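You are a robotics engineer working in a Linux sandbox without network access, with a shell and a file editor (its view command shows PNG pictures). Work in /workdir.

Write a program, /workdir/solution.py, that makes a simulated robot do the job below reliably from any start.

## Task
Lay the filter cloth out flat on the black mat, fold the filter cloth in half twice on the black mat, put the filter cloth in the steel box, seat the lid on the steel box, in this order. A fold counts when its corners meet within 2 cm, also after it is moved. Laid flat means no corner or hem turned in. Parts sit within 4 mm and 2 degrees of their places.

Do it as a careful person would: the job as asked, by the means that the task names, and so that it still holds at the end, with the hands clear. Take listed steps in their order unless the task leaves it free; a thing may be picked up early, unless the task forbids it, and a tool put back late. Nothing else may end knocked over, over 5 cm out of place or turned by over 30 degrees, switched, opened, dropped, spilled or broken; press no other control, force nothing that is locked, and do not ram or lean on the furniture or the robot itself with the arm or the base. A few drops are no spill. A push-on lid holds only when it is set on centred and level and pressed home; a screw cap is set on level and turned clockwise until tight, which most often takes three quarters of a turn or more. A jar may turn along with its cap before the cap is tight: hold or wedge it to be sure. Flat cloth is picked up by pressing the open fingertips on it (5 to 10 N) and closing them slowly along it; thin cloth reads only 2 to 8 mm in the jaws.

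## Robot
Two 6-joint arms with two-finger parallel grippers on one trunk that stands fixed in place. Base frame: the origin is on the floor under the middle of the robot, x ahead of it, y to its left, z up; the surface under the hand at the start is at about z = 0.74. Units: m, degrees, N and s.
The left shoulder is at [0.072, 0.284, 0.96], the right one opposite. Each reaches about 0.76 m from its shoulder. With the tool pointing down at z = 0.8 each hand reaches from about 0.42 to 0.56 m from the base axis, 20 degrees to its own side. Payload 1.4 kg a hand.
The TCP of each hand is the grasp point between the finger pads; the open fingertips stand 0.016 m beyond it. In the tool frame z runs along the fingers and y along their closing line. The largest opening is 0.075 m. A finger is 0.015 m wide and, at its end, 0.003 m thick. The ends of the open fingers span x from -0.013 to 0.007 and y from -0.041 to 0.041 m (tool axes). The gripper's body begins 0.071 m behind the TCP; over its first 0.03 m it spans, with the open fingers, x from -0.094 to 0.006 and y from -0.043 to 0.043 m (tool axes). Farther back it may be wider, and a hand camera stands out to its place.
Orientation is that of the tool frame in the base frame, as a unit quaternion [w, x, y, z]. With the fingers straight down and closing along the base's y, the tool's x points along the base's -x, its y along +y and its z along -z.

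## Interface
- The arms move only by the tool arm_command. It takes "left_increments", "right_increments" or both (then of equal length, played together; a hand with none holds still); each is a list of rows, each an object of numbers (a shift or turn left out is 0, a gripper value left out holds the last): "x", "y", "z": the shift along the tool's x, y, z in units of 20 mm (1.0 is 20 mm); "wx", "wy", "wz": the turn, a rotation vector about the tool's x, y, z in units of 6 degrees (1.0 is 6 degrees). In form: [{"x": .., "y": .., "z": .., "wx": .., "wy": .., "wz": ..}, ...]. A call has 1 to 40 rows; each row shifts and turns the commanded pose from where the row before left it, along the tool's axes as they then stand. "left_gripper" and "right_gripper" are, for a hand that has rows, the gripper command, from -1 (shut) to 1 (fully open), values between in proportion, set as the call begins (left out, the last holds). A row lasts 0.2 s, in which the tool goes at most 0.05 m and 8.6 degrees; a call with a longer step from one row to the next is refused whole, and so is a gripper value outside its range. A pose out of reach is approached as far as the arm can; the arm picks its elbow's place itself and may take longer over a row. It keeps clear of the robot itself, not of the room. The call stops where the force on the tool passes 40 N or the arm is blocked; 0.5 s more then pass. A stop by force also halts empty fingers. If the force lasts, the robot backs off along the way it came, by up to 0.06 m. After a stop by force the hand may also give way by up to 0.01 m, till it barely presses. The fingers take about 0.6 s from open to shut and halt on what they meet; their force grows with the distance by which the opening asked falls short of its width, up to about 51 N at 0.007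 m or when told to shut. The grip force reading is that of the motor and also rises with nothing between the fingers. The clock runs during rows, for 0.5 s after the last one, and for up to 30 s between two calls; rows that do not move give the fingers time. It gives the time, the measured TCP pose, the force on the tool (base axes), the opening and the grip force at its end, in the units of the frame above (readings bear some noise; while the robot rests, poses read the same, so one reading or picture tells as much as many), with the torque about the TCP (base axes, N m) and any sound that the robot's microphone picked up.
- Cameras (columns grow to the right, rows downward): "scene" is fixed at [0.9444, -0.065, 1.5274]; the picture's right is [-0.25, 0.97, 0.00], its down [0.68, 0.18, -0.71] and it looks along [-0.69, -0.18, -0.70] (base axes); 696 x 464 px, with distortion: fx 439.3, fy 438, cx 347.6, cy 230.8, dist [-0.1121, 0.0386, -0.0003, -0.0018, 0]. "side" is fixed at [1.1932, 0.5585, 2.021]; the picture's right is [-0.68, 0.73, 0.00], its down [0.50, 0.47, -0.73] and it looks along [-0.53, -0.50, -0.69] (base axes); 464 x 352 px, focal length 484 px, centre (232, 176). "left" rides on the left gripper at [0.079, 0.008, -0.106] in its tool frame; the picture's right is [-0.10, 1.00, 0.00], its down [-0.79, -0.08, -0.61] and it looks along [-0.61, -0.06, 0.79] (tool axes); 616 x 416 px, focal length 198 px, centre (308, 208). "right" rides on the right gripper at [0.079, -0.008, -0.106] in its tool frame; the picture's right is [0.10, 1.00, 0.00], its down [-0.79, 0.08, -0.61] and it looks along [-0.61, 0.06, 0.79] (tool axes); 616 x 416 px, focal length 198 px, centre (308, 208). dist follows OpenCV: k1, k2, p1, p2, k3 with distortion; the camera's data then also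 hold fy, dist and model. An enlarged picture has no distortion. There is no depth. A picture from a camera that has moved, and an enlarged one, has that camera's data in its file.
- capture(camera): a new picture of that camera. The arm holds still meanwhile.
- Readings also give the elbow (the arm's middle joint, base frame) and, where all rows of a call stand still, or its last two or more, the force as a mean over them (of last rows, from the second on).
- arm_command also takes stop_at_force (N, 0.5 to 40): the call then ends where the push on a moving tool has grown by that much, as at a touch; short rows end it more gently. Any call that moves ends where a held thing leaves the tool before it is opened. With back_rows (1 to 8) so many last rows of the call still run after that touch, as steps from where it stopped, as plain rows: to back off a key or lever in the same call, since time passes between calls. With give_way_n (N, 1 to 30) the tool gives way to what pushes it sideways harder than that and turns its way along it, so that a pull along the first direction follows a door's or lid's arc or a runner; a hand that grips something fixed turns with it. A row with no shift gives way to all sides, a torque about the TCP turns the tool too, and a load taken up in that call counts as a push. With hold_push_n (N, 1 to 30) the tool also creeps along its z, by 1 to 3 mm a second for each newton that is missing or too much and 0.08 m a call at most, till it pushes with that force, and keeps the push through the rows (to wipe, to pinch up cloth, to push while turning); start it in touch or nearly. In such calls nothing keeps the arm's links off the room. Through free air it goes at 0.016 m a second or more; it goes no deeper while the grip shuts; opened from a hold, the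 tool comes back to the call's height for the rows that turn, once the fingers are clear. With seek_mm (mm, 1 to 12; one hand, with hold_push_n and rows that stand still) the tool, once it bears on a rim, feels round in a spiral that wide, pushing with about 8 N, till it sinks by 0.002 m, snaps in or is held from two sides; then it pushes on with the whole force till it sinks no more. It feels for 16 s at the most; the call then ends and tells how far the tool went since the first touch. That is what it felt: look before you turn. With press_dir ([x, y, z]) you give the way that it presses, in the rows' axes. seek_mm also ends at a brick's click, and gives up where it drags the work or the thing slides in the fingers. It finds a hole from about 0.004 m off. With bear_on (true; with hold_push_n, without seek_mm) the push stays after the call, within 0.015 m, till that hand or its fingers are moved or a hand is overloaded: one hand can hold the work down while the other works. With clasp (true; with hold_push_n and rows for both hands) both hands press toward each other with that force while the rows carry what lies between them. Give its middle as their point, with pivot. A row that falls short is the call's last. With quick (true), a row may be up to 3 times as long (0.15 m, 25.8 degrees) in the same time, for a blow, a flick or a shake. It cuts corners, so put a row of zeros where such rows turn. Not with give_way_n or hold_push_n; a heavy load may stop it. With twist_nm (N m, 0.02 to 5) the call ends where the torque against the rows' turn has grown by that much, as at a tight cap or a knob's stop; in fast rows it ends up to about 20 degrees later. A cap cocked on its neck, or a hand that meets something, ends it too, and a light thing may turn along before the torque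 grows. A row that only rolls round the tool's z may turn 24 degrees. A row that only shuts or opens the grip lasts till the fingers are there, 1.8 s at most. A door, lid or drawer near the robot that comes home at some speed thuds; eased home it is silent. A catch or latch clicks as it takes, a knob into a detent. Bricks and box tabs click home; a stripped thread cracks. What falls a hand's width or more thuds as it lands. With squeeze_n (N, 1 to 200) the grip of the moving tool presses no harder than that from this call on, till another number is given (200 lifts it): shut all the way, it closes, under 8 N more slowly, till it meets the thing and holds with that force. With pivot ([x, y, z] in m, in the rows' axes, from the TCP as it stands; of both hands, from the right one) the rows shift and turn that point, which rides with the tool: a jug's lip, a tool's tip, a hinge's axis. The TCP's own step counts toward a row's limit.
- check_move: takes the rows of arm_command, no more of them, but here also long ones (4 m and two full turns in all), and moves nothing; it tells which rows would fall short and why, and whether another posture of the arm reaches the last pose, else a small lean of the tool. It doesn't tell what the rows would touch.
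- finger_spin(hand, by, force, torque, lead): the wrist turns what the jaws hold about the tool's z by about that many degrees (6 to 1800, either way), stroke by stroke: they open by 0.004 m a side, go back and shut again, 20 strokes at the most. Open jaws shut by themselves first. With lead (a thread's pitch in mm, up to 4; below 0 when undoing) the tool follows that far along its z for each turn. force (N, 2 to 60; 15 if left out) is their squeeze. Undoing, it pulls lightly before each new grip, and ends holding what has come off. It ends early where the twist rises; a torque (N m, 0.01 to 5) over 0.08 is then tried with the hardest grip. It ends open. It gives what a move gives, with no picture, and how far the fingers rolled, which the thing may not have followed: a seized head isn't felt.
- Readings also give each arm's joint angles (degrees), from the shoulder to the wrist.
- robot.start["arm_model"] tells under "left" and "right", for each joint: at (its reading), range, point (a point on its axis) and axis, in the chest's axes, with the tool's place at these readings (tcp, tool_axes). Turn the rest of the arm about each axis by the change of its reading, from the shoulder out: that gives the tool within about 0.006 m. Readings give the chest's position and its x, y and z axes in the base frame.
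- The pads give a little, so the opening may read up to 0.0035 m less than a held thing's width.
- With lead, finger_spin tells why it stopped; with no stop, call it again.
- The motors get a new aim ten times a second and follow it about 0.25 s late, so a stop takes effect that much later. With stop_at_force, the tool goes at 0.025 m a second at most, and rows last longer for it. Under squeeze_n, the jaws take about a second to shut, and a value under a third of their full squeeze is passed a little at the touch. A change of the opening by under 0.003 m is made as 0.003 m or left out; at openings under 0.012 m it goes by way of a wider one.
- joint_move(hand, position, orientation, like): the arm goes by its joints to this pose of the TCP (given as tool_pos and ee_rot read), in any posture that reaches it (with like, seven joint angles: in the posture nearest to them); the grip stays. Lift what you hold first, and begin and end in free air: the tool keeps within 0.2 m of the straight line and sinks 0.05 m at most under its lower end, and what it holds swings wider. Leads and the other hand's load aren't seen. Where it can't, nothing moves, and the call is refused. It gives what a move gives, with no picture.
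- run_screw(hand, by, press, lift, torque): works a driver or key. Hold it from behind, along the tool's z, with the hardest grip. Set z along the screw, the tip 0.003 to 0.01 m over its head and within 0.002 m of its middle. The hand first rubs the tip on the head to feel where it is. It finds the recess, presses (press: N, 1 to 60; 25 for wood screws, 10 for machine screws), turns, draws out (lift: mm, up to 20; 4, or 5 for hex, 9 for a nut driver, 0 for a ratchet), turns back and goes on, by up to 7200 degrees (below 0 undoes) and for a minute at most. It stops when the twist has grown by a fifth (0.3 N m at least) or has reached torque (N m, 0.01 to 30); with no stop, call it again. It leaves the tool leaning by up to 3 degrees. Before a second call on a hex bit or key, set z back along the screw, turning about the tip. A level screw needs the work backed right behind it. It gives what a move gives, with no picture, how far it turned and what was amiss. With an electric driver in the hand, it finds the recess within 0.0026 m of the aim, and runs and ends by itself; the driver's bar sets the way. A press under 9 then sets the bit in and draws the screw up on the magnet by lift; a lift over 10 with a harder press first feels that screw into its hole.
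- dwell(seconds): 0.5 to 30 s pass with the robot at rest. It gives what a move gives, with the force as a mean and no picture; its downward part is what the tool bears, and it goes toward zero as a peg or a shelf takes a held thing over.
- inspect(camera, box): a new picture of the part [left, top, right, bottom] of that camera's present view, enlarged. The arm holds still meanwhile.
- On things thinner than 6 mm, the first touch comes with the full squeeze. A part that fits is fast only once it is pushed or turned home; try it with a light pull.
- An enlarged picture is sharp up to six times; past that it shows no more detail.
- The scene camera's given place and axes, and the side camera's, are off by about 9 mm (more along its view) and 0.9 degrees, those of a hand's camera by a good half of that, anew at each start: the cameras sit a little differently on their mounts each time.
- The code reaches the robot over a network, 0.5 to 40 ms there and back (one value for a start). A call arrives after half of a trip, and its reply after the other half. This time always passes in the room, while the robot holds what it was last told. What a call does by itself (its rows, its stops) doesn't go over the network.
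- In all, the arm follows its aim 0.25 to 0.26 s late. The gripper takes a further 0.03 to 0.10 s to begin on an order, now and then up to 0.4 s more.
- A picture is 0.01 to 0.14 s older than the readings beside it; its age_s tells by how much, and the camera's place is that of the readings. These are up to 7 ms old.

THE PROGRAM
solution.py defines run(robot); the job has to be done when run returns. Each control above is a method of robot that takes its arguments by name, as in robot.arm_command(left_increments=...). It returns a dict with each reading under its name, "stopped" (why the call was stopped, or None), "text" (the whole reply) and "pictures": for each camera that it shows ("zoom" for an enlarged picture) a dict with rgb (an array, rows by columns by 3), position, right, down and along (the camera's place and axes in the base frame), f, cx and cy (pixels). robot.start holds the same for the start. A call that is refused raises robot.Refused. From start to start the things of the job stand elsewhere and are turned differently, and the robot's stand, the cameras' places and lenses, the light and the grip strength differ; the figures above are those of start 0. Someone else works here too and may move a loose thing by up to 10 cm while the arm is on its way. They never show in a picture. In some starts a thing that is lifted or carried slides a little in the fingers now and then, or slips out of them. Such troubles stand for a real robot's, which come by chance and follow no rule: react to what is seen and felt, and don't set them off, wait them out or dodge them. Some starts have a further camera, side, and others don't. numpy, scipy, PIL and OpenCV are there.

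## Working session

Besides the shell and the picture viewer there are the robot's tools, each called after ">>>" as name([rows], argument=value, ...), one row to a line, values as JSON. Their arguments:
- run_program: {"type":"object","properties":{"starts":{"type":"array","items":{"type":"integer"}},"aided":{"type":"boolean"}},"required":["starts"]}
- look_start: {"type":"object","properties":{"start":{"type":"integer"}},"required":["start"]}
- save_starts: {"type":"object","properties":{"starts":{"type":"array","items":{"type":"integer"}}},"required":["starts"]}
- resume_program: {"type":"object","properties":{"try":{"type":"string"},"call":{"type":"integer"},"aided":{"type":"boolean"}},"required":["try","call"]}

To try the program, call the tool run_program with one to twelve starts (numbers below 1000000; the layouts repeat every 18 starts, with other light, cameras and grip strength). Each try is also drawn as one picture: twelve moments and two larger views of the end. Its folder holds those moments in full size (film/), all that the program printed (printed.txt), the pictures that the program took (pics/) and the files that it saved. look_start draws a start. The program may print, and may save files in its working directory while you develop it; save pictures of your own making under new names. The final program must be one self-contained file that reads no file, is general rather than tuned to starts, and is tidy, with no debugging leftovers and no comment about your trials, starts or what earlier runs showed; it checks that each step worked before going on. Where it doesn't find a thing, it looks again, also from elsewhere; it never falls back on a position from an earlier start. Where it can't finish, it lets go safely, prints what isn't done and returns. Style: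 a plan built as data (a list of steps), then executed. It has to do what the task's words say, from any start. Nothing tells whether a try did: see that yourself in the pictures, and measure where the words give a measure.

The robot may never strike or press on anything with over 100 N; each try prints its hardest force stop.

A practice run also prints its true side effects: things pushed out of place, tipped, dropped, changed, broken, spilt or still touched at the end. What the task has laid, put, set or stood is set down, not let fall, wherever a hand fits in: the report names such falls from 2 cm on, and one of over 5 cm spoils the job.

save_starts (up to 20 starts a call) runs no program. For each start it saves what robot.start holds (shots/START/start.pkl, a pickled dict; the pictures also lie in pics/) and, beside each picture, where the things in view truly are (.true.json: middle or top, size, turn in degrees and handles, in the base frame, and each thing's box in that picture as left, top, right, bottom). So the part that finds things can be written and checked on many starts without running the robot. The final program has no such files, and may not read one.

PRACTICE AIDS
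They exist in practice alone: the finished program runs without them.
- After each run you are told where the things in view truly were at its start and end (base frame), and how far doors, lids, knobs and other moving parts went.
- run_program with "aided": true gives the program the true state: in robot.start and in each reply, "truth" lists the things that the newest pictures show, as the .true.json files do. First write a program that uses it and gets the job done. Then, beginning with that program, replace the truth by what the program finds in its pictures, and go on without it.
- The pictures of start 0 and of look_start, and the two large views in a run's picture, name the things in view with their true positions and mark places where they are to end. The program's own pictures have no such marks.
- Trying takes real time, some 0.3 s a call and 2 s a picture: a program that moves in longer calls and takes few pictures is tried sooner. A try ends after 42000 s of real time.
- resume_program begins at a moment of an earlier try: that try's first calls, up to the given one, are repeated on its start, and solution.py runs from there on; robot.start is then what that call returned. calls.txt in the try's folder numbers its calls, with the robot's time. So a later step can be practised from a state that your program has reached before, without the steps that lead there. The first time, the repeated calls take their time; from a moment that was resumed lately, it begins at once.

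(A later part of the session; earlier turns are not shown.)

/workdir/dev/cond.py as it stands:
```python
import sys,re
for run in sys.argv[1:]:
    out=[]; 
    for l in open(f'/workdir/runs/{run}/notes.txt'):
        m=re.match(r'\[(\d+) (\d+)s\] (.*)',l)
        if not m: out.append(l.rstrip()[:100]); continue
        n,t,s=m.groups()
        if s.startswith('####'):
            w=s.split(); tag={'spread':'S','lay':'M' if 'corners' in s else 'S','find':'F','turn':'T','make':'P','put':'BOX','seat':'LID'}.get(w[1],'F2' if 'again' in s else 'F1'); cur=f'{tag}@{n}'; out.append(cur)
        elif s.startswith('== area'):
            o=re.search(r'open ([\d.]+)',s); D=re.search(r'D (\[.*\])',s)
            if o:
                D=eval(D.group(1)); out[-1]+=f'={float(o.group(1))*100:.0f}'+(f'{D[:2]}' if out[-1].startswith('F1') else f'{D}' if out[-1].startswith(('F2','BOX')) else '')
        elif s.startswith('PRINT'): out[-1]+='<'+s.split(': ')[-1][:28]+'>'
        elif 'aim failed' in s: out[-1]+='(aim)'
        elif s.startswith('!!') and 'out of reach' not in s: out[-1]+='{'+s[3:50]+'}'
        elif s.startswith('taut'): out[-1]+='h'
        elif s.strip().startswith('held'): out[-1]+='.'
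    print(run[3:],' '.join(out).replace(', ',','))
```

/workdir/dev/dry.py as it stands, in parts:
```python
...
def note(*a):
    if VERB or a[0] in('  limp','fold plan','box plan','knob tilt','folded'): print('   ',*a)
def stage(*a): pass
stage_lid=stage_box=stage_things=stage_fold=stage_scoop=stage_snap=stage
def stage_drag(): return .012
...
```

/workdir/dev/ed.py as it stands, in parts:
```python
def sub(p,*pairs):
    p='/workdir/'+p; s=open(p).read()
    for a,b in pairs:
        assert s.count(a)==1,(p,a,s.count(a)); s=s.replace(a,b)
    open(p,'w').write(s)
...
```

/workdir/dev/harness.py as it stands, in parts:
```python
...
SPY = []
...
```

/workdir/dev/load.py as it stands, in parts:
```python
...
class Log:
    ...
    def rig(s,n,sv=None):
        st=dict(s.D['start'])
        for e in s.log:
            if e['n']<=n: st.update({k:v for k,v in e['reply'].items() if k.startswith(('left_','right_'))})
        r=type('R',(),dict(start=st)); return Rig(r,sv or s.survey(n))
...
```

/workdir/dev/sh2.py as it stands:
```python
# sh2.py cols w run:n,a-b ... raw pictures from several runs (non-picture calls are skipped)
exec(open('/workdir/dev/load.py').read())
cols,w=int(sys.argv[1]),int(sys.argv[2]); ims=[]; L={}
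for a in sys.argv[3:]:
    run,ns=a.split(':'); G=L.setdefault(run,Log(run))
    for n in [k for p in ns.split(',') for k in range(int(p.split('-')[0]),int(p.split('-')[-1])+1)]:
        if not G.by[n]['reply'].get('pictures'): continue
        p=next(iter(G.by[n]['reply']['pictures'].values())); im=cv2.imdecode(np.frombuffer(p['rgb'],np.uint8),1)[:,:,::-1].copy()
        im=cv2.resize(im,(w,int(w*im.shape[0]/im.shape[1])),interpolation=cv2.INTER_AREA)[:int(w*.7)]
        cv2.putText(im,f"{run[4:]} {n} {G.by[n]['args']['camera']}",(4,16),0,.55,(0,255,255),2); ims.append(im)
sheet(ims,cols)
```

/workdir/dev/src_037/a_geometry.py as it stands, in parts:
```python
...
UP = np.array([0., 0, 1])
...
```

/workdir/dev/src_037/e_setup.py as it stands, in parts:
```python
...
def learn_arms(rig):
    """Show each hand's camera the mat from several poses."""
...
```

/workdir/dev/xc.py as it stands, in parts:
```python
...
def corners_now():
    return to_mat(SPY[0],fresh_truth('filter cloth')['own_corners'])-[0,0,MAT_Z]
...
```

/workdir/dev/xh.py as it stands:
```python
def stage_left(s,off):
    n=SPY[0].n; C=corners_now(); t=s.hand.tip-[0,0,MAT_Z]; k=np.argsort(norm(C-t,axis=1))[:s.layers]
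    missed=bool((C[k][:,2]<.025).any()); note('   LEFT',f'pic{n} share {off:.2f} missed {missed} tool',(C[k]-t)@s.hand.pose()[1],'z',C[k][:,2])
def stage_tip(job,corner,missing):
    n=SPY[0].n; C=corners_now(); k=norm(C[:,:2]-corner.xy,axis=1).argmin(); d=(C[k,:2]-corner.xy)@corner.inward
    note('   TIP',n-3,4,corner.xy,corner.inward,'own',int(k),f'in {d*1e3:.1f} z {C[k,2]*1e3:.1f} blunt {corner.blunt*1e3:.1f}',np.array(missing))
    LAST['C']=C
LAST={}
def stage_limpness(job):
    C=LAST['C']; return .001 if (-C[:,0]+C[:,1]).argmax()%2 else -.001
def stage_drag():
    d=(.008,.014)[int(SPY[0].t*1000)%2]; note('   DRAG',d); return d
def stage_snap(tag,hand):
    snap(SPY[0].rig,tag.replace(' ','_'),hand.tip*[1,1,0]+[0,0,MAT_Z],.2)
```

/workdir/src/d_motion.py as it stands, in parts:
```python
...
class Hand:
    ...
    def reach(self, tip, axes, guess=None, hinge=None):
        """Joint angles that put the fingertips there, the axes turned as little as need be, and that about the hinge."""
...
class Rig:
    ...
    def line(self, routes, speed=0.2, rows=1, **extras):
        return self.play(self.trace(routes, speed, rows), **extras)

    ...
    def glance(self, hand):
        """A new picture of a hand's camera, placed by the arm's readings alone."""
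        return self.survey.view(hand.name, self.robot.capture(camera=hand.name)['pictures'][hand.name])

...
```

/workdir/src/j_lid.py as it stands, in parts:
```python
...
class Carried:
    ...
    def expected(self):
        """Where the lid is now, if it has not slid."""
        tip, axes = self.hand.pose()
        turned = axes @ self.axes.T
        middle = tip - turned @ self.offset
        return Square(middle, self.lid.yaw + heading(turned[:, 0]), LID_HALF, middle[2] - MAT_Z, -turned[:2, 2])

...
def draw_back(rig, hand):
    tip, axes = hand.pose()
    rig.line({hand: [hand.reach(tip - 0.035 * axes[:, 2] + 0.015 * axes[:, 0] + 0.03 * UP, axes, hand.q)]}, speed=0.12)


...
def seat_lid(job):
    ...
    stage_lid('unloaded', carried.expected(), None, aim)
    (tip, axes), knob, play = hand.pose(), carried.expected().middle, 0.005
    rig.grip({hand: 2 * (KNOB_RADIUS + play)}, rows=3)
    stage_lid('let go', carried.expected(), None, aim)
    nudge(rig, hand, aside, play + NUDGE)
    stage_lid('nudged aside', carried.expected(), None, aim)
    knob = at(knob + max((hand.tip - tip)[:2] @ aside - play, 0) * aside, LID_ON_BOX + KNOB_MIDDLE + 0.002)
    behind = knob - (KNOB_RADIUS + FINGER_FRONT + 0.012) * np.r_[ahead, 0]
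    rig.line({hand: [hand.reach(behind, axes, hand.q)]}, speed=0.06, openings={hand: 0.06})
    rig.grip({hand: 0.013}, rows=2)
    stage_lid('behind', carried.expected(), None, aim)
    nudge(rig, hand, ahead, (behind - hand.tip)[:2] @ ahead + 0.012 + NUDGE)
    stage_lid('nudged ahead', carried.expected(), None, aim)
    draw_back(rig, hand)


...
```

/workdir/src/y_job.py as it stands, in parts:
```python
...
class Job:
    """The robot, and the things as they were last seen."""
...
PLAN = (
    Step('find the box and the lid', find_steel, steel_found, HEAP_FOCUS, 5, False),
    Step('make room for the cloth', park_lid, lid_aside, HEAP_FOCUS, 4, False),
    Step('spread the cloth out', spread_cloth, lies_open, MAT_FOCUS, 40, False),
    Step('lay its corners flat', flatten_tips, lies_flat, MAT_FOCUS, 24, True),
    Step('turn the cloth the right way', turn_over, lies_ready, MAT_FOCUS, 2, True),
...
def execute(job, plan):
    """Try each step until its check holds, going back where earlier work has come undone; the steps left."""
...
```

```bash
cd /workdir && sed -i 's/^stage_lid=stage_box=/stage_stroke=stage_lid=stage_box=/' dev/dry.py && cat >> dev/xh.py <<'E'
def stage_stroke(s):
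    SPY[0].rig.glance(s.hand); C=corners_now(); note('  snap prestroke',f'pic{SPY[0].n}',C,'at',s.xy,f'tilt {np.degrees(s.tilt):.0f}')
E
cat dev/xh.py > dev/x24.py; cat >> dev/x24.py <<'E'
def experiment(spy,rig,resumed):
    global TIME_LIMIT
    TIME_LIMIT=520; learn_arms(rig)
    note('LEFT UNDONE',[s.name for s in execute(Job(rig),PLAN)])
E
grep -n "def corners_now" -A6 dev/xc.py; (python3 dev/dry.py 1 2 -l & python3 dev/dry.py 3 6 -l > /tmp/d2 & python3 dev/dry.py 11 16 -l > /tmp/d3 & wait; cat /tmp/d2 /tmp/d3) 2>&1 | cut -c1-250
```

```text
11:def corners_now():
12-    return to_mat(SPY[0],fresh_truth('filter cloth')['own_corners'])-[0,0,MAT_Z]
13-def snap(rig,tag,point,margin=.12,hands=()):
14-    n=SPY[0].n+1; rig.fixed_views([point],margin)
15-    for h in hands: rig.glance(h)
16-    C=corners_now(); note('  snap',tag,f'pic{n}',C,'D',np.sort([norm(C[i]-C[j]) for i in range(4) for j in range(i)]),'tips',*[h.tip-[0,0,MAT_Z] for h in rig.hands],'w',[round(h.width*1e4) for h in rig.hands])
17-def resumed_job(spy,rig,focus=MAT_FOCUS):
1 [0.034 0.03 ]
  start t=3 {}
      limp [0 0] hem 1 plans 2
  fold1 t=73 {}
    fold plan 2.441973904057523 [-0.116  0.141] [-0.116 -0.005]
  fold2 t=103 {}
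  box t=134 {}
    knob tilt 34
  lid t=166 {}
  seated True
  check t=173 {}
    knob tilt 0
  relid t=204 {}
  cpu 16
2 [-0.046  0.03 ]
  start t=3 {}
      limp [0 0] hem 1 plans 1
  fold1 t=73 {}
    fold plan 3.2088888888890947 [-0.196  0.141] [-0.196 -0.005]
  fold2 t=103 {}
  box t=134 {}
    knob tilt 44
  lid t=167 {}
  seated True
  check t=174 {}
    knob tilt 26
  relid t=206 {}
  cpu 15
3 [-0.046  0.03 ]
  start t=3 {}
    knob tilt 44
  park t=28 {'crowdr': (-12, 'draw_back/leave_knob 34 [-11.  80.  29.  37.   7.  20.]'), 'box': (1, 'draw_back/leave_knob [21, 18] [-11.  80.  29.  37.   7.  20.]')}
  aside True
      limp [0 0] hem 1 plans 1
  fold1 t=98 {}
    fold plan 3.2088888888890157 [-0.196  0.141] [-0.196 -0.005]
  fold2 t=128 {}
  box t=160 {}
    knob tilt 46
  lid t=193 {'box': (11, 'take_lid/seat_lid [21, 18] [ -6.  62.  62.  12. -13. -13.]')}
  seated True
  check t=199 {}
    knob tilt 26
  relid t=232 {}
  cpu 20
6 [0.034 0.012]
  start t=3 {}
    knob tilt 24
  park t=25 {}
  aside True
      limp [0 0] hem -1 plans 2
  fold1 t=91 {}
    fold plan 2.845781364230417 [-0.116  0.091] [-0.116 -0.055]
  fold2 t=121 {}
  box t=157 {}
    knob tilt 22
  lid t=187 {}
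  seated True
  check t=194 {}
    knob tilt 0
  relid t=223 {}
  cpu 17
11 [0.034 0.02 ]
  start t=3 {}
    knob tilt 16
  park t=24 {}
  aside True
      limp [0 0] hem 1 plans 2
  fold1 t=94 {}
    fold plan 2.8806472405260175 [-0.116  0.091] [-0.116 -0.055]
  fold2 t=124 {}
  box t=156 {}
    knob tilt 16
  lid t=185 {}
  seated True
  check t=191 {}
    knob tilt 0
  relid t=221 {}
  cpu 26
16 [-0.046  0.03 ]
  start t=3 {}
      limp [0 0] hem 1 plans 1
  fold1 t=72 {}
    fold plan 3.20888888888906 [-0.196  0.141] [-0.196 -0.005]
  fold2 t=103 {}
  box t=134 {}
    knob tilt 44
  lid t=167 {}
  seated True
  check t=174 {}
    knob tilt 26
  relid t=206 {}
  cpu 10
```

```bash
cd /workdir && python3 - <<'E'
import sys; sys.path.insert(0,'dev')
from ed import *
sub('src/j_lid.py',(" + 0.015 * axes[:, 0] + 0.03 * UP"," + 0.03 * UP"),
("    rig.line({hand: [hand.reach(behind, axes, hand.q)]}, speed=0.06, openings={hand: 0.06})\n","    ready = hand.reach(behind, axes, hand.q)\n    rig.line({hand: [ready]}, speed=0.06, openings={hand: 0.06})\n"),
("    stage_lid('nudged ahead', carried.expected(), None, aim)\n","    stage_lid('nudged ahead', carried.expected(), None, aim)\n    rig.line({hand: [ready]}, speed=0.08)\n"))
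E
python3 dev/dry.py 3 -l | cut -c1-200; python3 dev/build.py dev/x24.py && cp -r src dev/src_038
```

```text
3 [-0.046  0.03 ]
  start t=3 {}
    knob tilt 44
  park t=28 {'crowdr': (-10, 'draw_back/leave_knob 34 [-11.  77.  37.  27.  11.  19.]'), 'box': (3, 'draw_back/leave_knob [21, 18] [-11.  77.  37.  27.  11.  19.]')}
  aside True
      limp [0 0] hem 1 plans 1
  fold1 t=98 {}
    fold plan 3.2088888888890157 [-0.196  0.141] [-0.196 -0.005]
  fold2 t=128 {}
  box t=160 {}
    knob tilt 46
  lid t=194 {'box': (11, 'take_lid/seat_lid [21, 18] [ -6.  62.  62.  12. -13. -13.]')}
  seated True
  check t=201 {}
    knob tilt 26
  relid t=234 {}
  cpu 11
```

>>> run_program(starts=[110,111,112,113,114,115,117,119,120,122,124,125], aided=true)

```text
start 110: the program crashed; ended at 545 s after 520 calls; force stops 0; side effects: none; picture: runs/038_start110/film.png
truly, at the start (base frame, m): filter cloth middle [0.433, 0.255, 0.755], its own corners [[0.466, 0.332, 0.743], [0.505, 0.214, 0.741], [0.466, 0.142, 0.741], [0.308, 0.277, 0.741]], 27% lying open; black mat top [0.53, -0.07, 0.742], turned -90.0 degrees; cloth box top [0.43, -0.387, 0.744], turned -90.0 degrees; steel lid middle [0.683, -0.403, 0.757], turned -106.0 degrees; steel box middle [0.43, -0.387, 0.765], turned -90.0 degrees
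truly, at the end (base frame, m): filter cloth middle [0.485, -0.043, 0.743], its own corners [[0.312, -0.193, 0.746], [0.347, 0.109, 0.751], [0.658, 0.107, 0.744], [0.635, -0.211, 0.743]], 100% lying open; black mat top [0.53, -0.07, 0.742], turned -90.0 degrees; cloth box top [0.43, -0.387, 0.744], turned -90.0 degrees; steel lid middle [0.683, -0.403, 0.757], turned -106.0 degrees; steel box middle [0.43, -0.387, 0.765], turned -90.0 degrees
Traceback (most recent call last):
  File "solution.py", line 2503, in run
    spy.save()
    ~~~~~~~~^^
  File "solution.py", line 2458, in save
    pickle.dump(dict(log=s.log, states=s.states, start=s.start, extra=dict(mat=s.mat, more=s.extra)), open('log.pkl', 'wb'))
    ~~~~~~~~~~~^^^^^^^^^^^^^^^^^^^^^^^^^^^^^^^^^^^^^^^^^^^^^^^^^^^^^^^^^^^^^^^^^^^^^^^^^^^^^^^^^^^^^^^^^^^^^^^^^^^^^^^^^^^^^
AttributeError: Can't get local object 'Spy.__getattr__.<locals>.g'

start 111: the program ran to its end; ended at 465 s after 416 calls; force stops 0; side effects: none; picture: runs/038_start111/film.png
truly, at the start (base frame, m): filter cloth middle [0.426, 0.22, 0.758], its own corners [[0.47, 0.3, 0.743], [0.491, 0.154, 0.742], [0.448, 0.093, 0.743], [0.374, 0.223, 0.744]], 27% lying open; black mat top [0.53, -0.07, 0.742], turned -90.0 degrees; cloth box top [0.43, -0.387, 0.744], turned -90.0 degrees; steel lid middle [0.705, -0.352, 0.758], turned -28.0 degrees; steel box middle [0.43, -0.387, 0.765], turned -90.0 degrees
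truly, at the end (base frame, m): filter cloth middle [0.424, -0.379, 0.749], its own corners [[0.339, -0.31, 0.77], [0.359, -0.308, 0.745], [0.354, -0.31, 0.751], [0.343, -0.324, 0.761]], 27% lying open; black mat top [0.53, -0.07, 0.742], turned -90.0 degrees; cloth box top [0.431, -0.388, 0.744], turned -90.0 degrees; steel lid middle [0.433, -0.389, 0.801], turned 0.0 degrees; steel box middle [0.431, -0.388, 0.765], turned -90.0 degrees

start 112: the program ran to its end; ended at 556 s after 497 calls; force stops 0; side effects: none; picture: runs/038_start112/film.png
truly, at the start (base frame, m): filter cloth middle [0.426, 0.224, 0.759], its own corners [[0.469, 0.3, 0.742], [0.477, 0.153, 0.749], [0.457, 0.109, 0.743], [0.357, 0.251, 0.741]], 27% lying open; black mat top [0.53, -0.07, 0.742], turned -90.0 degrees; cloth box top [0.43, -0.387, 0.744], turned -90.0 degrees; steel lid middle [0.706, -0.343, 0.758], turned 3.0 degrees; steel box middle [0.43, -0.387, 0.765], turned -90.0 degrees
truly, at the end (base frame, m): filter cloth middle [0.487, -0.04, 0.743], its own corners [[0.33, 0.127, 0.747], [0.333, -0.181, 0.749], [0.645, -0.205, 0.743], [0.636, 0.1, 0.743]], 99% lying open; black mat top [0.53, -0.07, 0.742], turned -90.0 degrees; cloth box top [0.43, -0.387, 0.744], turned -90.0 degrees; steel lid middle [0.706, -0.343, 0.758], turned 3.0 degrees; steel box middle [0.43, -0.387, 0.765], turned -90.0 degrees

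start 113: the program ran to its end; ended at 355 s after 314 calls; force stops 0; side effects: none; picture: runs/038_start113/film.png
truly, at the start (base frame, m): filter cloth middle [0.428, 0.245, 0.755], its own corners [[0.451, 0.319, 0.742], [0.494, 0.209, 0.741], [0.464, 0.128, 0.743], [0.287, 0.281, 0.741]], 29% lying open; black mat top [0.48, -0.02, 0.742], turned -90.0 degrees; cloth box top [0.38, -0.337, 0.744], turned -90.0 degrees; steel lid middle [0.647, -0.348, 0.757], turned 171.0 degrees; steel box middle [0.38, -0.337, 0.765], turned -90.0 degrees
truly, at the end (base frame, m): filter cloth middle [0.365, -0.343, 0.748], its own corners [[0.284, -0.417, 0.754], [0.29, -0.407, 0.745], [0.286, -0.401, 0.747], [0.284, -0.417, 0.745]], 27% lying open; black mat top [0.48, -0.02, 0.742], turned -90.0 degrees; cloth box top [0.38, -0.337, 0.744], turned -90.0 degrees; steel lid middle [0.38, -0.338, 0.801], turned -180.0 degrees; steel box middle [0.38, -0.337, 0.765], turned -90.0 degrees

start 114: the program ran to its end; ended at 108 s after 92 calls; force stops 0; side effects: none; picture: runs/038_start114/film.png
truly, at the start (base frame, m): filter cloth middle [0.353, 0.289, 0.758], its own corners [[0.412, 0.364, 0.743], [0.411, 0.233, 0.743], [0.376, 0.162, 0.743], [0.263, 0.355, 0.741]], 29% lying open; black mat top [0.43, 0.03, 0.742], turned -90.0 degrees; cloth box top [0.33, -0.287, 0.744], turned -90.0 degrees; steel lid middle [0.618, -0.231, 0.758], turned -104.0 degrees; steel box middle [0.33, -0.287, 0.765], turned -90.0 degrees
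truly, at the end (base frame, m): filter cloth middle [0.353, 0.289, 0.758], its own corners [[0.412, 0.364, 0.743], [0.411, 0.233, 0.743], [0.376, 0.162, 0.743], [0.263, 0.355, 0.741]], 29% lying open; black mat top [0.43, 0.03, 0.742], turned -90.0 degrees; cloth box top [0.33, -0.287, 0.744], turned -90.0 degrees; steel lid middle [0.612, -0.168, 0.758], turned -102.0 degrees; steel box middle [0.33, -0.287, 0.765], turned -90.0 degrees

start 115: the program ran to its end; ended at 355 s after 325 calls; force stops 0; side effects: none; picture: runs/038_start115/film.png
truly, at the start (base frame, m): filter cloth middle [0.343, 0.367, 0.756], its own corners [[0.364, 0.458, 0.742], [0.421, 0.341, 0.741], [0.404, 0.249, 0.741], [0.205, 0.378, 0.741]], 30% lying open; black mat top [0.43, 0.03, 0.742], turned -90.0 degrees; cloth box top [0.33, -0.287, 0.744], turned -90.0 degrees; steel lid middle [0.623, -0.29, 0.757], turned -103.0 degrees; steel box middle [0.33, -0.287, 0.765], turned -90.0 degrees
truly, at the end (base frame, m): filter cloth middle [0.315, -0.3, 0.75], its own corners [[0.242, -0.366, 0.745], [0.248, -0.37, 0.745], [0.242, -0.373, 0.755], [0.243, -0.366, 0.755]], 25% lying open; black mat top [0.43, 0.03, 0.742], turned -90.0 degrees; cloth box top [0.33, -0.287, 0.744], turned -90.0 degrees; steel lid middle [0.33, -0.287, 0.801], turned -90.0 degrees; steel box middle [0.33, -0.287, 0.765], turned -90.0 degrees

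start 117: the program ran to its end; ended at 555 s after 516 calls; force stops 0; side effects: none; picture: runs/038_start117/film.png
truly, at the start (base frame, m): filter cloth middle [0.445, 0.262, 0.756], its own corners [[0.444, 0.374, 0.742], [0.499, 0.254, 0.782], [0.543, 0.158, 0.743], [0.38, 0.189, 0.743]], 33% lying open; black mat top [0.53, 0.03, 0.742], turned -90.0 degrees; cloth box top [0.43, -0.287, 0.744], turned -90.0 degrees; steel lid middle [0.73, -0.211, 0.758], turned -68.0 degrees; steel box middle [0.43, -0.287, 0.765], turned -90.0 degrees
truly, at the end (base frame, m): filter cloth middle [0.474, 0.062, 0.743], its own corners [[0.324, -0.089, 0.757], [0.31, 0.217, 0.741], [0.629, 0.221, 0.743], [0.627, -0.095, 0.743]], 98% lying open; black mat top [0.53, 0.03, 0.742], turned -90.0 degrees; cloth box top [0.43, -0.287, 0.744], turned -90.0 degrees; steel lid middle [0.73, -0.211, 0.758], turned -68.0 degrees; steel box middle [0.43, -0.287, 0.765], turned -90.0 degrees

start 119: the program ran to its end; ended at 585 s after 517 calls; force stops 0; side effects: none; picture: runs/038_start119/film.png
truly, at the start (base frame, m): filter cloth middle [0.369, 0.231, 0.762], its own corners [[0.409, 0.295, 0.741], [0.392, 0.155, 0.743], [0.39, 0.112, 0.743], [0.322, 0.284, 0.741]], 23% lying open; black mat top [0.43, -0.02, 0.742], turned -90.0 degrees; cloth box top [0.33, -0.337, 0.744], turned -90.0 degrees; steel lid middle [0.581, -0.254, 0.758], turned -78.0 degrees; steel box middle [0.33, -0.337, 0.765], turned -90.0 degrees
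truly, at the end (base frame, m): filter cloth middle [0.441, -0.027, 0.747], its own corners [[0.311, 0.152, 0.743], [0.329, -0.156, 0.776], [0.508, -0.147, 0.744], [0.62, 0.083, 0.749]], 79% lying open; black mat top [0.43, -0.02, 0.742], turned -90.0 degrees; cloth box top [0.33, -0.337, 0.744], turned -90.0 degrees; steel lid middle [0.583, -0.359, 0.757], turned -90.0 degrees; steel box middle [0.33, -0.337, 0.765], turned -90.0 degrees

start 120: the program ran to its end; ended at 428 s after 400 calls; force stops 0; side effects: none; picture: runs/038_start120/film.png
truly, at the start (base frame, m): filter cloth middle [0.421, 0.213, 0.758], its own corners [[0.411, 0.322, 0.744], [0.511, 0.198, 0.753], [0.506, 0.154, 0.751], [0.361, 0.16, 0.743]], 28% lying open; black mat top [0.48, -0.02, 0.742], turned -90.0 degrees; cloth box top [0.38, -0.337, 0.744], turned -90.0 degrees; steel lid middle [0.667, -0.355, 0.757], turned -13.0 degrees; steel box middle [0.38, -0.337, 0.765], turned -90.0 degrees
truly, at the end (base frame, m): filter cloth middle [0.362, -0.328, 0.748], its own corners [[0.296, -0.405, 0.745], [0.305, -0.393, 0.745], [0.293, -0.405, 0.769], [0.296, -0.404, 0.764]], 26% lying open; black mat top [0.48, -0.02, 0.742], turned -90.0 degrees; cloth box top [0.38, -0.337, 0.744], turned -90.0 degrees; steel lid middle [0.381, -0.339, 0.801], turned 0.0 degrees; steel box middle [0.38, -0.337, 0.765], turned -90.0 degrees

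start 122: the program ran to its end; ended at 451 s after 449 calls; force stops 0; side effects: none; picture: runs/038_start122/film.png
truly, at the start (base frame, m): filter cloth middle [0.302, 0.295, 0.757], its own corners [[0.348, 0.389, 0.743], [0.377, 0.239, 0.759], [0.358, 0.192, 0.741], [0.203, 0.298, 0.741]], 29% lying open; black mat top [0.43, -0.07, 0.742], turned -90.0 degrees; cloth box top [0.33, -0.387, 0.744], turned -90.0 degrees; steel lid middle [0.608, -0.395, 0.757], turned 176.0 degrees; steel box middle [0.33, -0.387, 0.765], turned -90.0 degrees
truly, at the end (base frame, m): filter cloth middle [0.311, -0.382, 0.748], its own corners [[0.235, -0.31, 0.75], [0.248, -0.317, 0.745], [0.242, -0.301, 0.753], [0.242, -0.301, 0.745]], 27% lying open; black mat top [0.43, -0.07, 0.742], turned -90.0 degrees; cloth box top [0.33, -0.387, 0.744], turned -90.0 degrees; steel lid middle [0.331, -0.389, 0.801], turned 180.0 degrees; steel box middle [0.33, -0.387, 0.765], turned -90.0 degrees

start 124: the program ran to its end; ended at 539 s after 467 calls; force stops 0; side effects: none; picture: runs/038_start124/film.png
truly, at the start (base frame, m): filter cloth middle [0.434, 0.249, 0.758], its own corners [[0.468, 0.357, 0.743], [0.511, 0.201, 0.761], [0.49, 0.14, 0.741], [0.357, 0.204, 0.741]], 29% lying open; black mat top [0.53, -0.07, 0.742], turned -90.0 degrees; cloth box top [0.43, -0.387, 0.744], turned -90.0 degrees; steel lid middle [0.686, -0.363, 0.758], turned -103.0 degrees; steel box middle [0.43, -0.387, 0.765], turned -90.0 degrees
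truly, at the end (base frame, m): filter cloth middle [0.476, -0.052, 0.743], its own corners [[0.627, -0.223, 0.743], [0.64, 0.092, 0.752], [0.327, 0.117, 0.743], [0.306, -0.2, 0.747]], 99% lying open; black mat top [0.53, -0.07, 0.742], turned -90.0 degrees; cloth box top [0.428, -0.391, 0.744], turned -91.0 degrees; steel lid middle [0.686, -0.363, 0.758], turned -103.0 degrees; steel box middle [0.428, -0.391, 0.765], turned -91.0 degrees

start 125: the program ran to its end; ended at 521 s after 396 calls; force stops 0; side effects: none; picture: runs/038_start125/film.png
truly, at the start (base frame, m): filter cloth middle [0.399, 0.304, 0.757], its own corners [[0.391, 0.382, 0.743], [0.477, 0.292, 0.741], [0.479, 0.201, 0.743], [0.255, 0.291, 0.741]], 29% lying open; black mat top [0.48, 0.03, 0.742], turned -90.0 degrees; cloth box top [0.38, -0.287, 0.744], turned -90.0 degrees; steel lid middle [0.642, -0.254, 0.758], turned -76.0 degrees; steel box middle [0.38, -0.287, 0.765], turned -90.0 degrees
truly, at the end (base frame, m): filter cloth middle [0.405, 0.011, 0.746], its own corners [[0.291, 0.205, 0.757], [0.584, 0.096, 0.743], [0.509, -0.151, 0.743], [0.343, -0.057, 0.753]], 83% lying open; black mat top [0.48, 0.03, 0.742], turned -90.0 degrees; cloth box top [0.38, -0.287, 0.744], turned -90.0 degrees; steel lid middle [0.642, -0.254, 0.758], turned -76.0 degrees; steel box middle [0.38, -0.287, 0.765], turned -90.0 degrees
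```

```bash
cd /workdir; python3 dev/an60.py $(ls runs | grep ^038) | cut -c1-200; python3 dev/an88.py 038; grep -h "drawn \[" runs/038*/notes.txt | head -40
```

```text
## 038_start111 flat z [ 6 13  1  1] nbW hem 1 dD 3  [-8, -1] 
  287 329s  F1  snap pres top-bottom (ahead,out,z) near [2 6 9] far [-2  0  2] z [ 6 15  3  1] 
  302 343s  F1  == area   top-bottom (ahead,out,z) near [-3 -6  9] far [-5 -1  2] z [ 6 15  3  1] 
  335 382s  F2  == area   out [ 1  1 -3  1] lat [ -8 -10  16   2] z [ 6 11 11 12] D 26 xy 26
     LEFT 348 0.10 False
  352 406s  BOX snap 0    out [-4 -2  1  5] lat [-13 -12  14  11] z [280 284 289 309] D 39 xy 27
  363 418s  BOX == area   out [-4 -1 -4  9] lat [-10  -6  12   4] z [ 3  9 19 28] D 32 xy 23
  406 456s  LID == area   out [-4 -2 -4  9] lat [-11  -6  12   5] z [ 3  9 19 28] D 32 xy 23
## 038_start112 flat z [ 9  1  2 17] nbS hem 1 dD 8  [-5, 1] 
  206 234s  F1  snap pres top-bottom (ahead,out,z) near [6 5 3] far [ 5 -8  3] z [1 4 4 1] 
  220 247s  F1  == area   top-bottom (ahead,out,z) near [ 3 -4  3] far [ 2 -7  5] z [1 4 6 1] 
  255 281s  F2  == area   out [ 1 -2 10 -9] lat [-5 -4  6  3] z [ 1  3 -1 17] D 27 xy 20
     LEFT 268 0.33 True
  278 307s  BOX == area   out [ -5 -14  14   5] lat [ 0 -4  8 -4] z [ 1  2 -1 16] D 31 xy 30
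## 038_start113 flat z [ 1  1 11  3] nbW hem -1 dD 15  [15, 1] 
  183 222s  F1  snap pres top-bottom (ahead,out,z) near [1 6 1] far [-3 -7  9] z [ 1  2 14  5] 
  197 235s  F1  == area   top-bottom (ahead,out,z) near [-4 -7  0] far [-9 -6  8] z [ 2  2 13  5] 
  232 271s  F2  == area   out [-6 -7 11  2] lat [ 1  1 -2  1] z [1 3 1 9] D 18 xy 18
     LEFT 245 0.12 False
  249 295s  BOX snap 0    out [-2 -1 -5  8] lat [-3  3 -6  6] z [280 284 271 308] D 41 xy 18
  260 306s  BOX == area   out [-5 -7  6  6] lat [ 0  7 -3 -3] z [ 3  5  3 12] D 18 xy 16
  304 346s  LID == area   out [-5 -7  6  6] lat [ 0  7 -3 -3] z [ 3  5  3 12] D 18 xy 16
## 038_start115 flat z [8 8 8 1] nbW hem -1 dD -0  [19, 1] 
  200 228s  F1  snap pres top-bottom (ahead,out,z) near [-3  8  6] far [-5 11  4] z [ 5 11 11  7] 
  214 240s  F1  == area   top-bottom (ahead,out,z) near [-9 -5  8] far [-10  12   3] z [ 5 13 10  7] 
  247 276s  F2  == area   out [ 0  2 -2  0] lat [-5 -2  0  7] z [ 3  6 14  7] D 13 xy 13
     LEFT 260 0.13 False
  264 300s  BOX snap 0    out [-4 -3  0  8] lat [-5 -2 -1  7] z [274 278 285 298] D 29 xy 17
  275 311s  BOX == area   out [-2 -1 -1  4] lat [-4  4  2 -2] z [ 3  3 13 13] D 13 xy 8
  315 346s  LID == area   out [-2 -1 -1  4] lat [-4  3  2 -2] z [ 3  3 13 13] D 12 xy 7
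## 038_start117 flat z [ 1 11  1  3] nbS hem -1 dD 2  [-18, -1] 
  299 324s  F1  snap pres top-bottom (ahead,out,z) near [ 4  6 10] far [ 3 -3  1] z [ 3 13  2  1] 
  313 337s  F1  == area   top-bottom (ahead,out,z) near [-2 -6 10] far [-2 -2  2] z [ 2 12  3  1] 
  349 375s  F2  == area   out [  5   3   4 -11] lat [-17 -19  22  14] z [ 3 11  7 15] D 41 xy 40
## 038_start120 flat z [1 4 1 7] nbW hem -1 dD 8  [42, 1] 
  272 299s  F1  snap pres top-bottom (ahead,out,z) near [-1  5  2] far [-17 -15   2] z [3 5 3 1] 
  285 310s  F1  == area   top-bottom (ahead,out,z) near [-6 -3 -1] far [-18 -15   2] z [6 5 3 1] 
  318 346s  F2  == area   out [ 0  2  0 -2] lat [-2 -3  2  3] z [ 1  3 16 12] D 16 xy 7
     LEFT 331 0.10 False
  335 371s  BOX snap 0    out [-4 -4  3  5] lat [-2 -2  1  3] z [260 264 283 296] D 37 xy 10
  346 382s  BOX == area   out [-11   3   3   6] lat [ 1 -1 -1  1] z [ 3  3 22 27] D 29 xy 17
  390 420s  LID == area   out [-11   3   3   5] lat [ 1 -1 -1  1] z [ 3  3 22 27] D 29 xy 17
## 038_start122 flat z [ 3 16 10  1] nbW hem 1 dD -1  [-65, -1] 
  295 298s  F1  snap pres top-bottom (ahead,out,z) near [ 1 -7 15] far [-12   3  10] z [ 1 16 11  1] 
  309 311s  F1  == area   top-bottom (ahead,out,z) near [ -2 -18  15] far [-16   5  10] z [ 1 16 11  1] 
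  366 370s  F2  == area   out [ 0 -5  5  1] lat [-5  3 -1  3] z [ 1 10  8 16] D 17 xy 11
  383 394s  BOX snap 0    out [-5  0  0  5] lat [-3  2 -1  2] z [266 282 282 300] D 36 xy 12
  394 405s  BOX == area   out [-11   3   4   4] lat [ 2  7 -5 -5] z [ 3  8  3 11] D 19 xy 17
  439 443s  LID == area   out [-11   3   4   4] lat [ 2  7 -5 -5] z [ 3  8  3 11] D 19 xy 17
## 038_start124 flat z [3 8 1 5] nbS hem 1 dD 1  [-6, 1] 
  211 245s  F1  snap pres top-bottom (ahead,out,z) near [11  7  5] far [ 2 -2  2] z [ 7 12  3  1] 
  225 257s  F1  == area   top-bottom (ahead,out,z) near [ 7 -2  4] far [-1  0  2] z [ 8 12  3  1] 
  259 292s  F2  == area   out [-3 -7 14 -4] lat [-11 -14  15  10] z [ 6  7 -1  6] D 36 xy 35
038_start111 W 1 [   8   -7   12 -146    3  -13   -6    9  -11  -14]
038_start112 S 1 [  10   -7   12 -148   -3   -7    0    9   -7   -6]
038_start113 W -1 [   6   -6   20 -148    4   -6   -1    9   -8   10]
038_start115 W -1 [  10  -10   16 -152   -4  -14    3   14   -4   -6]
038_start117 S -1 [  11   -6   16 -151    0  -16   -5   10  -20  -30]
038_start120 W -1 [  10   -6   17 -152   -2  -17   -4   13   -2   -5]
038_start122 W 1 [  10    0   14 -143   -8  -13    0   17   -5    2]
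038_start124 S 1 [   8   -4   14 -151    0  -12    3   11  -24  -10]
goal loose, goal other, loose-goal, other-goal, far-near
[   9.1   -5.8   15.1 -148.8   -1.2  -12.2   -1.2   11.5  -10.1   -7.2]
[ 1.6  2.8  2.4  2.9  3.6  3.7  3.2  2.7  7.4 11.2]
[291 334s]    drawn [3, -2, 2]
[292 335s]    drawn [5, -2, 3]
[293 337s]    drawn [10, -3, 3]
[294 338s]    drawn [15, -3, 3]
[210 239s]    drawn [3, -2, 1]
[211 240s]    drawn [7, -2, 1]
[212 241s]    drawn [14, -2, 1]
[187 227s]    drawn [2, 1, 1]
[188 228s]    drawn [7, 1, 1]
[189 230s]    drawn [14, 0, 1]
[204 233s]    drawn [1, 1, 3]
[205 234s]    drawn [6, 1, 3]
[206 236s]    drawn [12, 1, 4]
[303 330s]    drawn [3, 2, 1]
[304 331s]    drawn [9, 3, 1]
[305 332s]    drawn [15, 2, 1]
[276 304s]    drawn [5, 3, 2]
[277 305s]    drawn [11, 4, 2]
[299 303s]    drawn [1, 0, 2]
[300 305s]    drawn [7, -1, 2]
[301 306s]    drawn [14, -3, 2]
[215 250s]    drawn [3, -3, 1]
[216 251s]    drawn [7, -3, 2]
[217 252s]    drawn [12, -2, 1]
```

```bash
cd /workdir && python3 dev/cond.py $(ls runs|grep ^038) | cut -c1-1500; tail -12 runs/038_start110/notes.txt | cut -c1-200
```

```text
_start110 F@13=27 S@27.=34 S@48..h=63 S@79..h=66 S@109..h=100 M@153.=100 S@174..h=100 M@221.=100 M@258.=99 M@295..h=100 M@340.=99 S@361..h=98 S@393...h=100 M@451.=99 S@472..h=100
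_start111 F@12=27 P@26=27 S@50.=45 S@74..h=89 S@102..h=90 S@131..h=99 M@175.=98 M@212.=100 F1@249=51[5,11] F2@302..=26[5,11,11,15,24,26] BOX@335.=27[8,18,21,24,28,32] LID@363=27
_start112 F@12=27 S@26.=38 S@50..h=95 S@78..h=99 M@127.=100 F1@164=50[6,9] F2@220..=26[4,14,17,17,21,27] BOX@255.<a layer was left behind>=28[10,18,21,23,24,31] S@278.=30 S@299...h=95 S@339..h=99 S@372..h=99 M@421..h=97 S@450..h=99
_start113 F@12=29 S@26.=34 S@47{stopped in row 3 (left hand): the held thing le}...h=51 S@90..h=97 F1@137=51[8,13] F2@197..=27[2,11,12,12,17,18] BOX@232.=27[7,9,12,15,16,18] LID@260=27
_start114 F@12=29 P@26<the lid is not in the hand>=29 P@47<the lid is not in the hand>=29 P@63<the lid is not in the hand>=29 P@77<the lid is not in the hand>=29
_start115 F@12=30 S@26.=33 S@47..h=85 S@76..h=99 M@121.=99 F1@158=50[13,16] F2@214..=26[5,9,9,11,12,13] BOX@247.=25[7,8,10,12,12,13] LID@275=25
_start117 F@12=33 S@26.=32 S@47..h=67 S@77..h=100 T@126..h=100 M@173.=100 T@210..h=100 F1@257=51[3,12] F2@313..=27[9,19,36,37,38,41] S@349.=33 S@370..h=32 S@399..h=64 S@427..h=100 M@471.=98
_start119 F@12=23 P@26=23 S@48..=45 S@82..h=89 S@110....=89 S@171..h=87 S@202....h=98 M@280.=97 M@322.=98 T@359(aim)<the cloth cannot be turned o>=98 S@373.=39 S@394..h=49 S@426..h=79 S@455....=79
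_start120 F@12=28 S@26.=42 S@50...h=53 S@95..h=99 M@140.=100 M@177..h=100 F1@226=51[7,24] F2@285..=25[3,5,12,12,14,16] BOX@318.=26[6,14,19,24,24,29] LID@346=26
_start122 F@12=29 S@26.=33 S@47..h=95 M@92..h=99 M@139.=100 M@176.=100 M@213..h=99 F1@257=51[20,24] F2@309....=25[8,9,10,11,13,17] BOX@366.=27[8,12,12,16,17,19] LID@394=27
_start124 F@12=29 S@26.=43 S@47...h=82 S@89..h=100 M@136.=100 F1@173=51[2,8] F2@225..=27[5,20,21,24,31,36] S@259.=21 S@280.=22 S@302.=33 S@323..h=93 S@353..h=97 S@381..h=99 M@430.=99
_start125 F@12=29 S@26.=27 S@47..h=76 S@76..h=57 S@107{stopped in row 3 (right hand): the held thing l}...h=64 S@151.=37 S@177..h=54 S@206...h=56 S@248...h=83 S@289.=37 S@310..h=76 S@338..h=59 S@367..h=83
[495 536s] !! left hand out of reach, approached as far as the arm can: row 1 (row 1: the arm can't take that pose from this posture; short by 0
[497 539s] anchor left True
[504 543s] == area 0.1044 open 1.000 top 0.751 [[-218, -123, 4], [-183, 179, 9], [128, 177, 2], [105, -141, 1]] D [304, 311, 319, 324, 431, 458]
[504 543s] quad sides [321, 321, 326, 323] bulge [2, 2, 4, 7] blunt [18, 1, 3, 5] angle [91, 93, 94, 85]
[504 543s] quad sides [321, 321, 326, 323] bulge [2, 2, 4, 7] blunt [18, 1, 3, 5] angle [91, 93, 94, 85]
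[508 543s]    TIP 505 4 [-197, 200] [670, -742] own 1 in 24.4 z 9.0 blunt 17.6 [17, 4, 2, 17]
[512 543s]    TIP 509 4 [124, 180] [-737, -676] own 2 in -0.9 z 2.0 blunt 1.5 [2, 2, 1, 2]
[516 543s]    TIP 513 4 [107, -141] [-675, 737] own 3 in 1.3 z 1.0 blunt 3.2 [4, 8, 0, 6]
[520 543s]    TIP 517 4 [-218, -122] [771, 637] own 0 in -0.1 z 4.0 blunt 5.4 [0, 1, 3, 1]
[520 543s]   limpness [20, 122]
[520 543s] quad sides [321, 321, 326, 323] bulge [2, 2, 4, 7] blunt [18, 1, 3, 5] angle [91, 93, 94, 85]
[520 543s] LEFT UNDONE ['lay its corners flat', 'turn the cloth the right way', 'fold the cloth in half', 'fold the cloth in half again', 'put the cloth in the box', 'seat the lid on the box']
```

```bash
cd /workdir && python3 dev/an87.py 038 | cut -c1-200; grep -h "snap end" runs/038_start{111,117,124,115}/notes.txt | cut -c1-60; grep -A9 "fold plan" runs/038_start{117,124,111}/notes.txt | cut -c1-220 | grep -v "miss \["
```

```text
38:111 323 +1 x0 -212 loose [12 -20 26] other [ 6 -137  20] | held FT [14 -13 28] FB [16 -16 25] | after FT [-12 -16 11] FB [-4 -3 12] NB [2 3 6] NT [4 5 11]
38:112 243 +1 x0 -218 loose [8 -14 20] other [12 -139  23] | held FT [0 -4 35] FB [12 -13 22] | after FT [-14  1 -1] FB [2 -11 17] NB [0 2 1] NT [2 -1 3]
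38:113 220 -1 x0 -206 loose [10 -12 22] other [19 -140  22] | held FT [2 2 44] FB [6 -10 32] | after FT [-8 16 1] FB [-4 8 9] NB [2 2 1] NT [2 2 3]
38:115 235 -1 x0 -140 loose [6 -24 25] other [18 -138  26] | held FT [18 -8 30] FB [6 -16 30] | after FT [2 -2 14] FB [-6 -6 7] NB [4 2 3] NT [0 2 6]
38:117 337 -1 x0 -227 loose [11 -22 24] other [11 -141  20] | held FT [12 -22 26] FB [14 -22 26] | after FT [-25 -25  7] FB [-9 -30 15] NB [1 3 3] NT [4 3 11]
38:120 306 -1 x0 -191 loose [8 -22 26] other [13 -138  24] | held FT [15 -18 27] FB [15 -18 26] | after FT [-1 0 16] FB [0 -2 12] NB [2 2 1] NT [2 4 3]
38:122 354 +1 x0 -129 loose [2 -13 23] other [14 -126  27] | held FT [8 6 34] FB [7 -6 27] | after FT [-1 12 8] FB [-1 6 16] NB [5 11 1] NT [3 2 10]
38:124 247 +1 x0 -214 loose [8 -16 28] other [16 -140  24] | held FT [-6 -9 41] FB [6 -9 34] | after FT [-34 -4 -1] FB [-18 -13  6] NB [-4 2 6] NT [2 1 7]
[326 370s]   snap end pic323 [[-196, 113, 25], [-210, 132, 6
[340 367s]   snap end pic337 [[-215, -24, 26], [-213, -24, 2
[250 284s]   snap end pic247 [[-220, 118, 41], [-210, 126, 1
[238 268s]   snap end pic235 [[-138, -46, 12], [-136, -48, 7
runs/038_start117/notes.txt:[313 337s] fold plan 3.460 [-211, 105] [-216, -40]
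runs/038_start117/notes.txt-[322 353s] press l [107.  98.] in -136 face -46 tilt 32 z3 off -2,5 F10 step 2.4 | press r [100. -66.] in 134 face 44 tilt 38 z5 off 1,7 F8 step 2.4 |
runs/038_start117/notes.txt-[326 356s]   swept w27 lag -7 z5.0 w30 lag 1 z5.1
runs/038_start117/notes.txt-[330 358s]    held Scoop l sw0 op40 st2.4 ld8 sl0.85 | w27 z10 pinch 41 tool [[-56, -74, 55], [-55, -75, 58]]
runs/038_start117/notes.txt-[331 358s]    held Scoop r sw0 op40 st2.4 ld8 sl0.85 | w27 z10 pinch 33 tool [[5, -3, 2], [8, -4, 2]]
runs/038_start117/notes.txt-[333 360s]    LEFT pic333 share 0.00 missed False tool [[4, 2, 2], [8, 1, 2]] z [69, 66]
runs/038_start117/notes.txt-[340 367s]   snap end pic337 [[-215, -24, 26], [-213, -24, 26], [-226, -49, 3], [-222, -49, 13]] D [2, 11, 29, 30, 36, 36] tips [-216, 95, 20] [-216, -24, 24] w [27, 23]
runs/038_start117/notes.txt-[349 375s] == area 0.0265 open 0.270 top 0.759 [[-252, -21, 7], [-236, -16, 15], [-226, -49, 3], [-223, -49, 11]] D [9, 19, 36, 37, 38, 41]
--
runs/038_start124/notes.txt:[225 257s] fold plan 3.044 [-207, 123] [-201, -24]
runs/038_start124/notes.txt-[227 264s] anchor left True
runs/038_start124/notes.txt-[232 270s] press l [108. 144.] in -133 face -43 tilt 38 z3 off -2,-4 F8 step 2.4 | press r [114. -19.] in 136 face 46 tilt 36 z2 off -2,3 F9 step 2.4 |
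runs/038_start124/notes.txt-[236 273s]   swept w23 lag 7 z4.2 w21 lag 4 z4.6
runs/038_start124/notes.txt-[240 275s]    held Scoop l sw0 op40 st2.4 ld8 sl0.85 | w23 z11 pinch 27 tool [[5, 4, -6], [-9, 3, -11]]
runs/038_start124/notes.txt-[241 275s]    held Scoop r sw0 op40 st2.4 ld8 sl0.85 | w21 z12 pinch 30 tool [[-67, 79, 51], [-58, 85, 62]]
runs/038_start124/notes.txt-[243 277s]    LEFT pic243 share 0.03 missed False tool [[6, -2, -6], [-9, -2, -12]] z [71, 86]
runs/038_start124/notes.txt-[250 284s]   snap end pic247 [[-220, 118, 41], [-210, 126, 12], [-217, 128, 8], [-208, 118, 34]] D [8, 14, 23, 29, 32, 35] tips [-207, 111, 28] [-198, -13, 24] w [23, 21]
runs/038_start124/notes.txt-[259 292s] == area 0.0273 open 0.270 top 0.772 [[-248, 123, -1], [-213, 128, 7], [-218, 129, 6], [-232, 114, 6]] D [5, 20, 21, 24, 31, 36]
--
runs/038_start111/notes.txt:[302 343s] fold plan 3.044 [-204, 122] [-200, -17]
runs/038_start111/notes.txt-[308 354s] press l [112. 139.] in -136 face -46 tilt 38 z4 off 0,-3 F8 step 2.4 | press r [117. -18.] in 135 face 45 tilt 38 z3 off 4,5 F7 step 2.4 |
runs/038_start111/notes.txt-[312 358s]   swept w27 lag 6 z5.0 w23 lag 0 z4.3
runs/038_start111/notes.txt-[316 360s]    held Scoop l sw0 op40 st2.4 ld8 sl0.85 | w27 z17 pinch 28 tool [[9, 4, -3], [11, 4, 1]]
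runs/038_start111/notes.txt-[317 360s]    held Scoop r sw0 op40 st2.4 ld8 sl0.85 | w23 z11 pinch 34 tool [[-50, 79, 61], [-54, 80, 57]]
runs/038_start111/notes.txt-[319 362s]    LEFT pic319 share 0.07 missed False tool [[8, -1, -4], [11, -1, -1]] z [67, 63]
runs/038_start111/notes.txt-[326 370s]   snap end pic323 [[-196, 113, 25], [-210, 132, 6], [-207, 131, 16], [-199, 116, 28]] D [5, 10, 21, 23, 29, 30] tips [-201, 109, 26] [-206, -8, 20] w [23, 23]
runs/038_start111/notes.txt-[335 382s] == area 0.0255 open 0.260 top 0.762 [[-217, 126, 12], [-210, 132, 6], [-209, 134, 11], [-224, 113, 11]] D [5, 11, 11, 15, 24, 26]
runs/038_start111/notes.txt-[335 382s] shape [162, 165] fill 1.007
```

```bash
cd /workdir && python3 dev/sh2.py 4 440 038_start117:337,339,340,347 038_start124:247,249,250,257 038_start111:323,325,326,333
```

```text
(no output)
```

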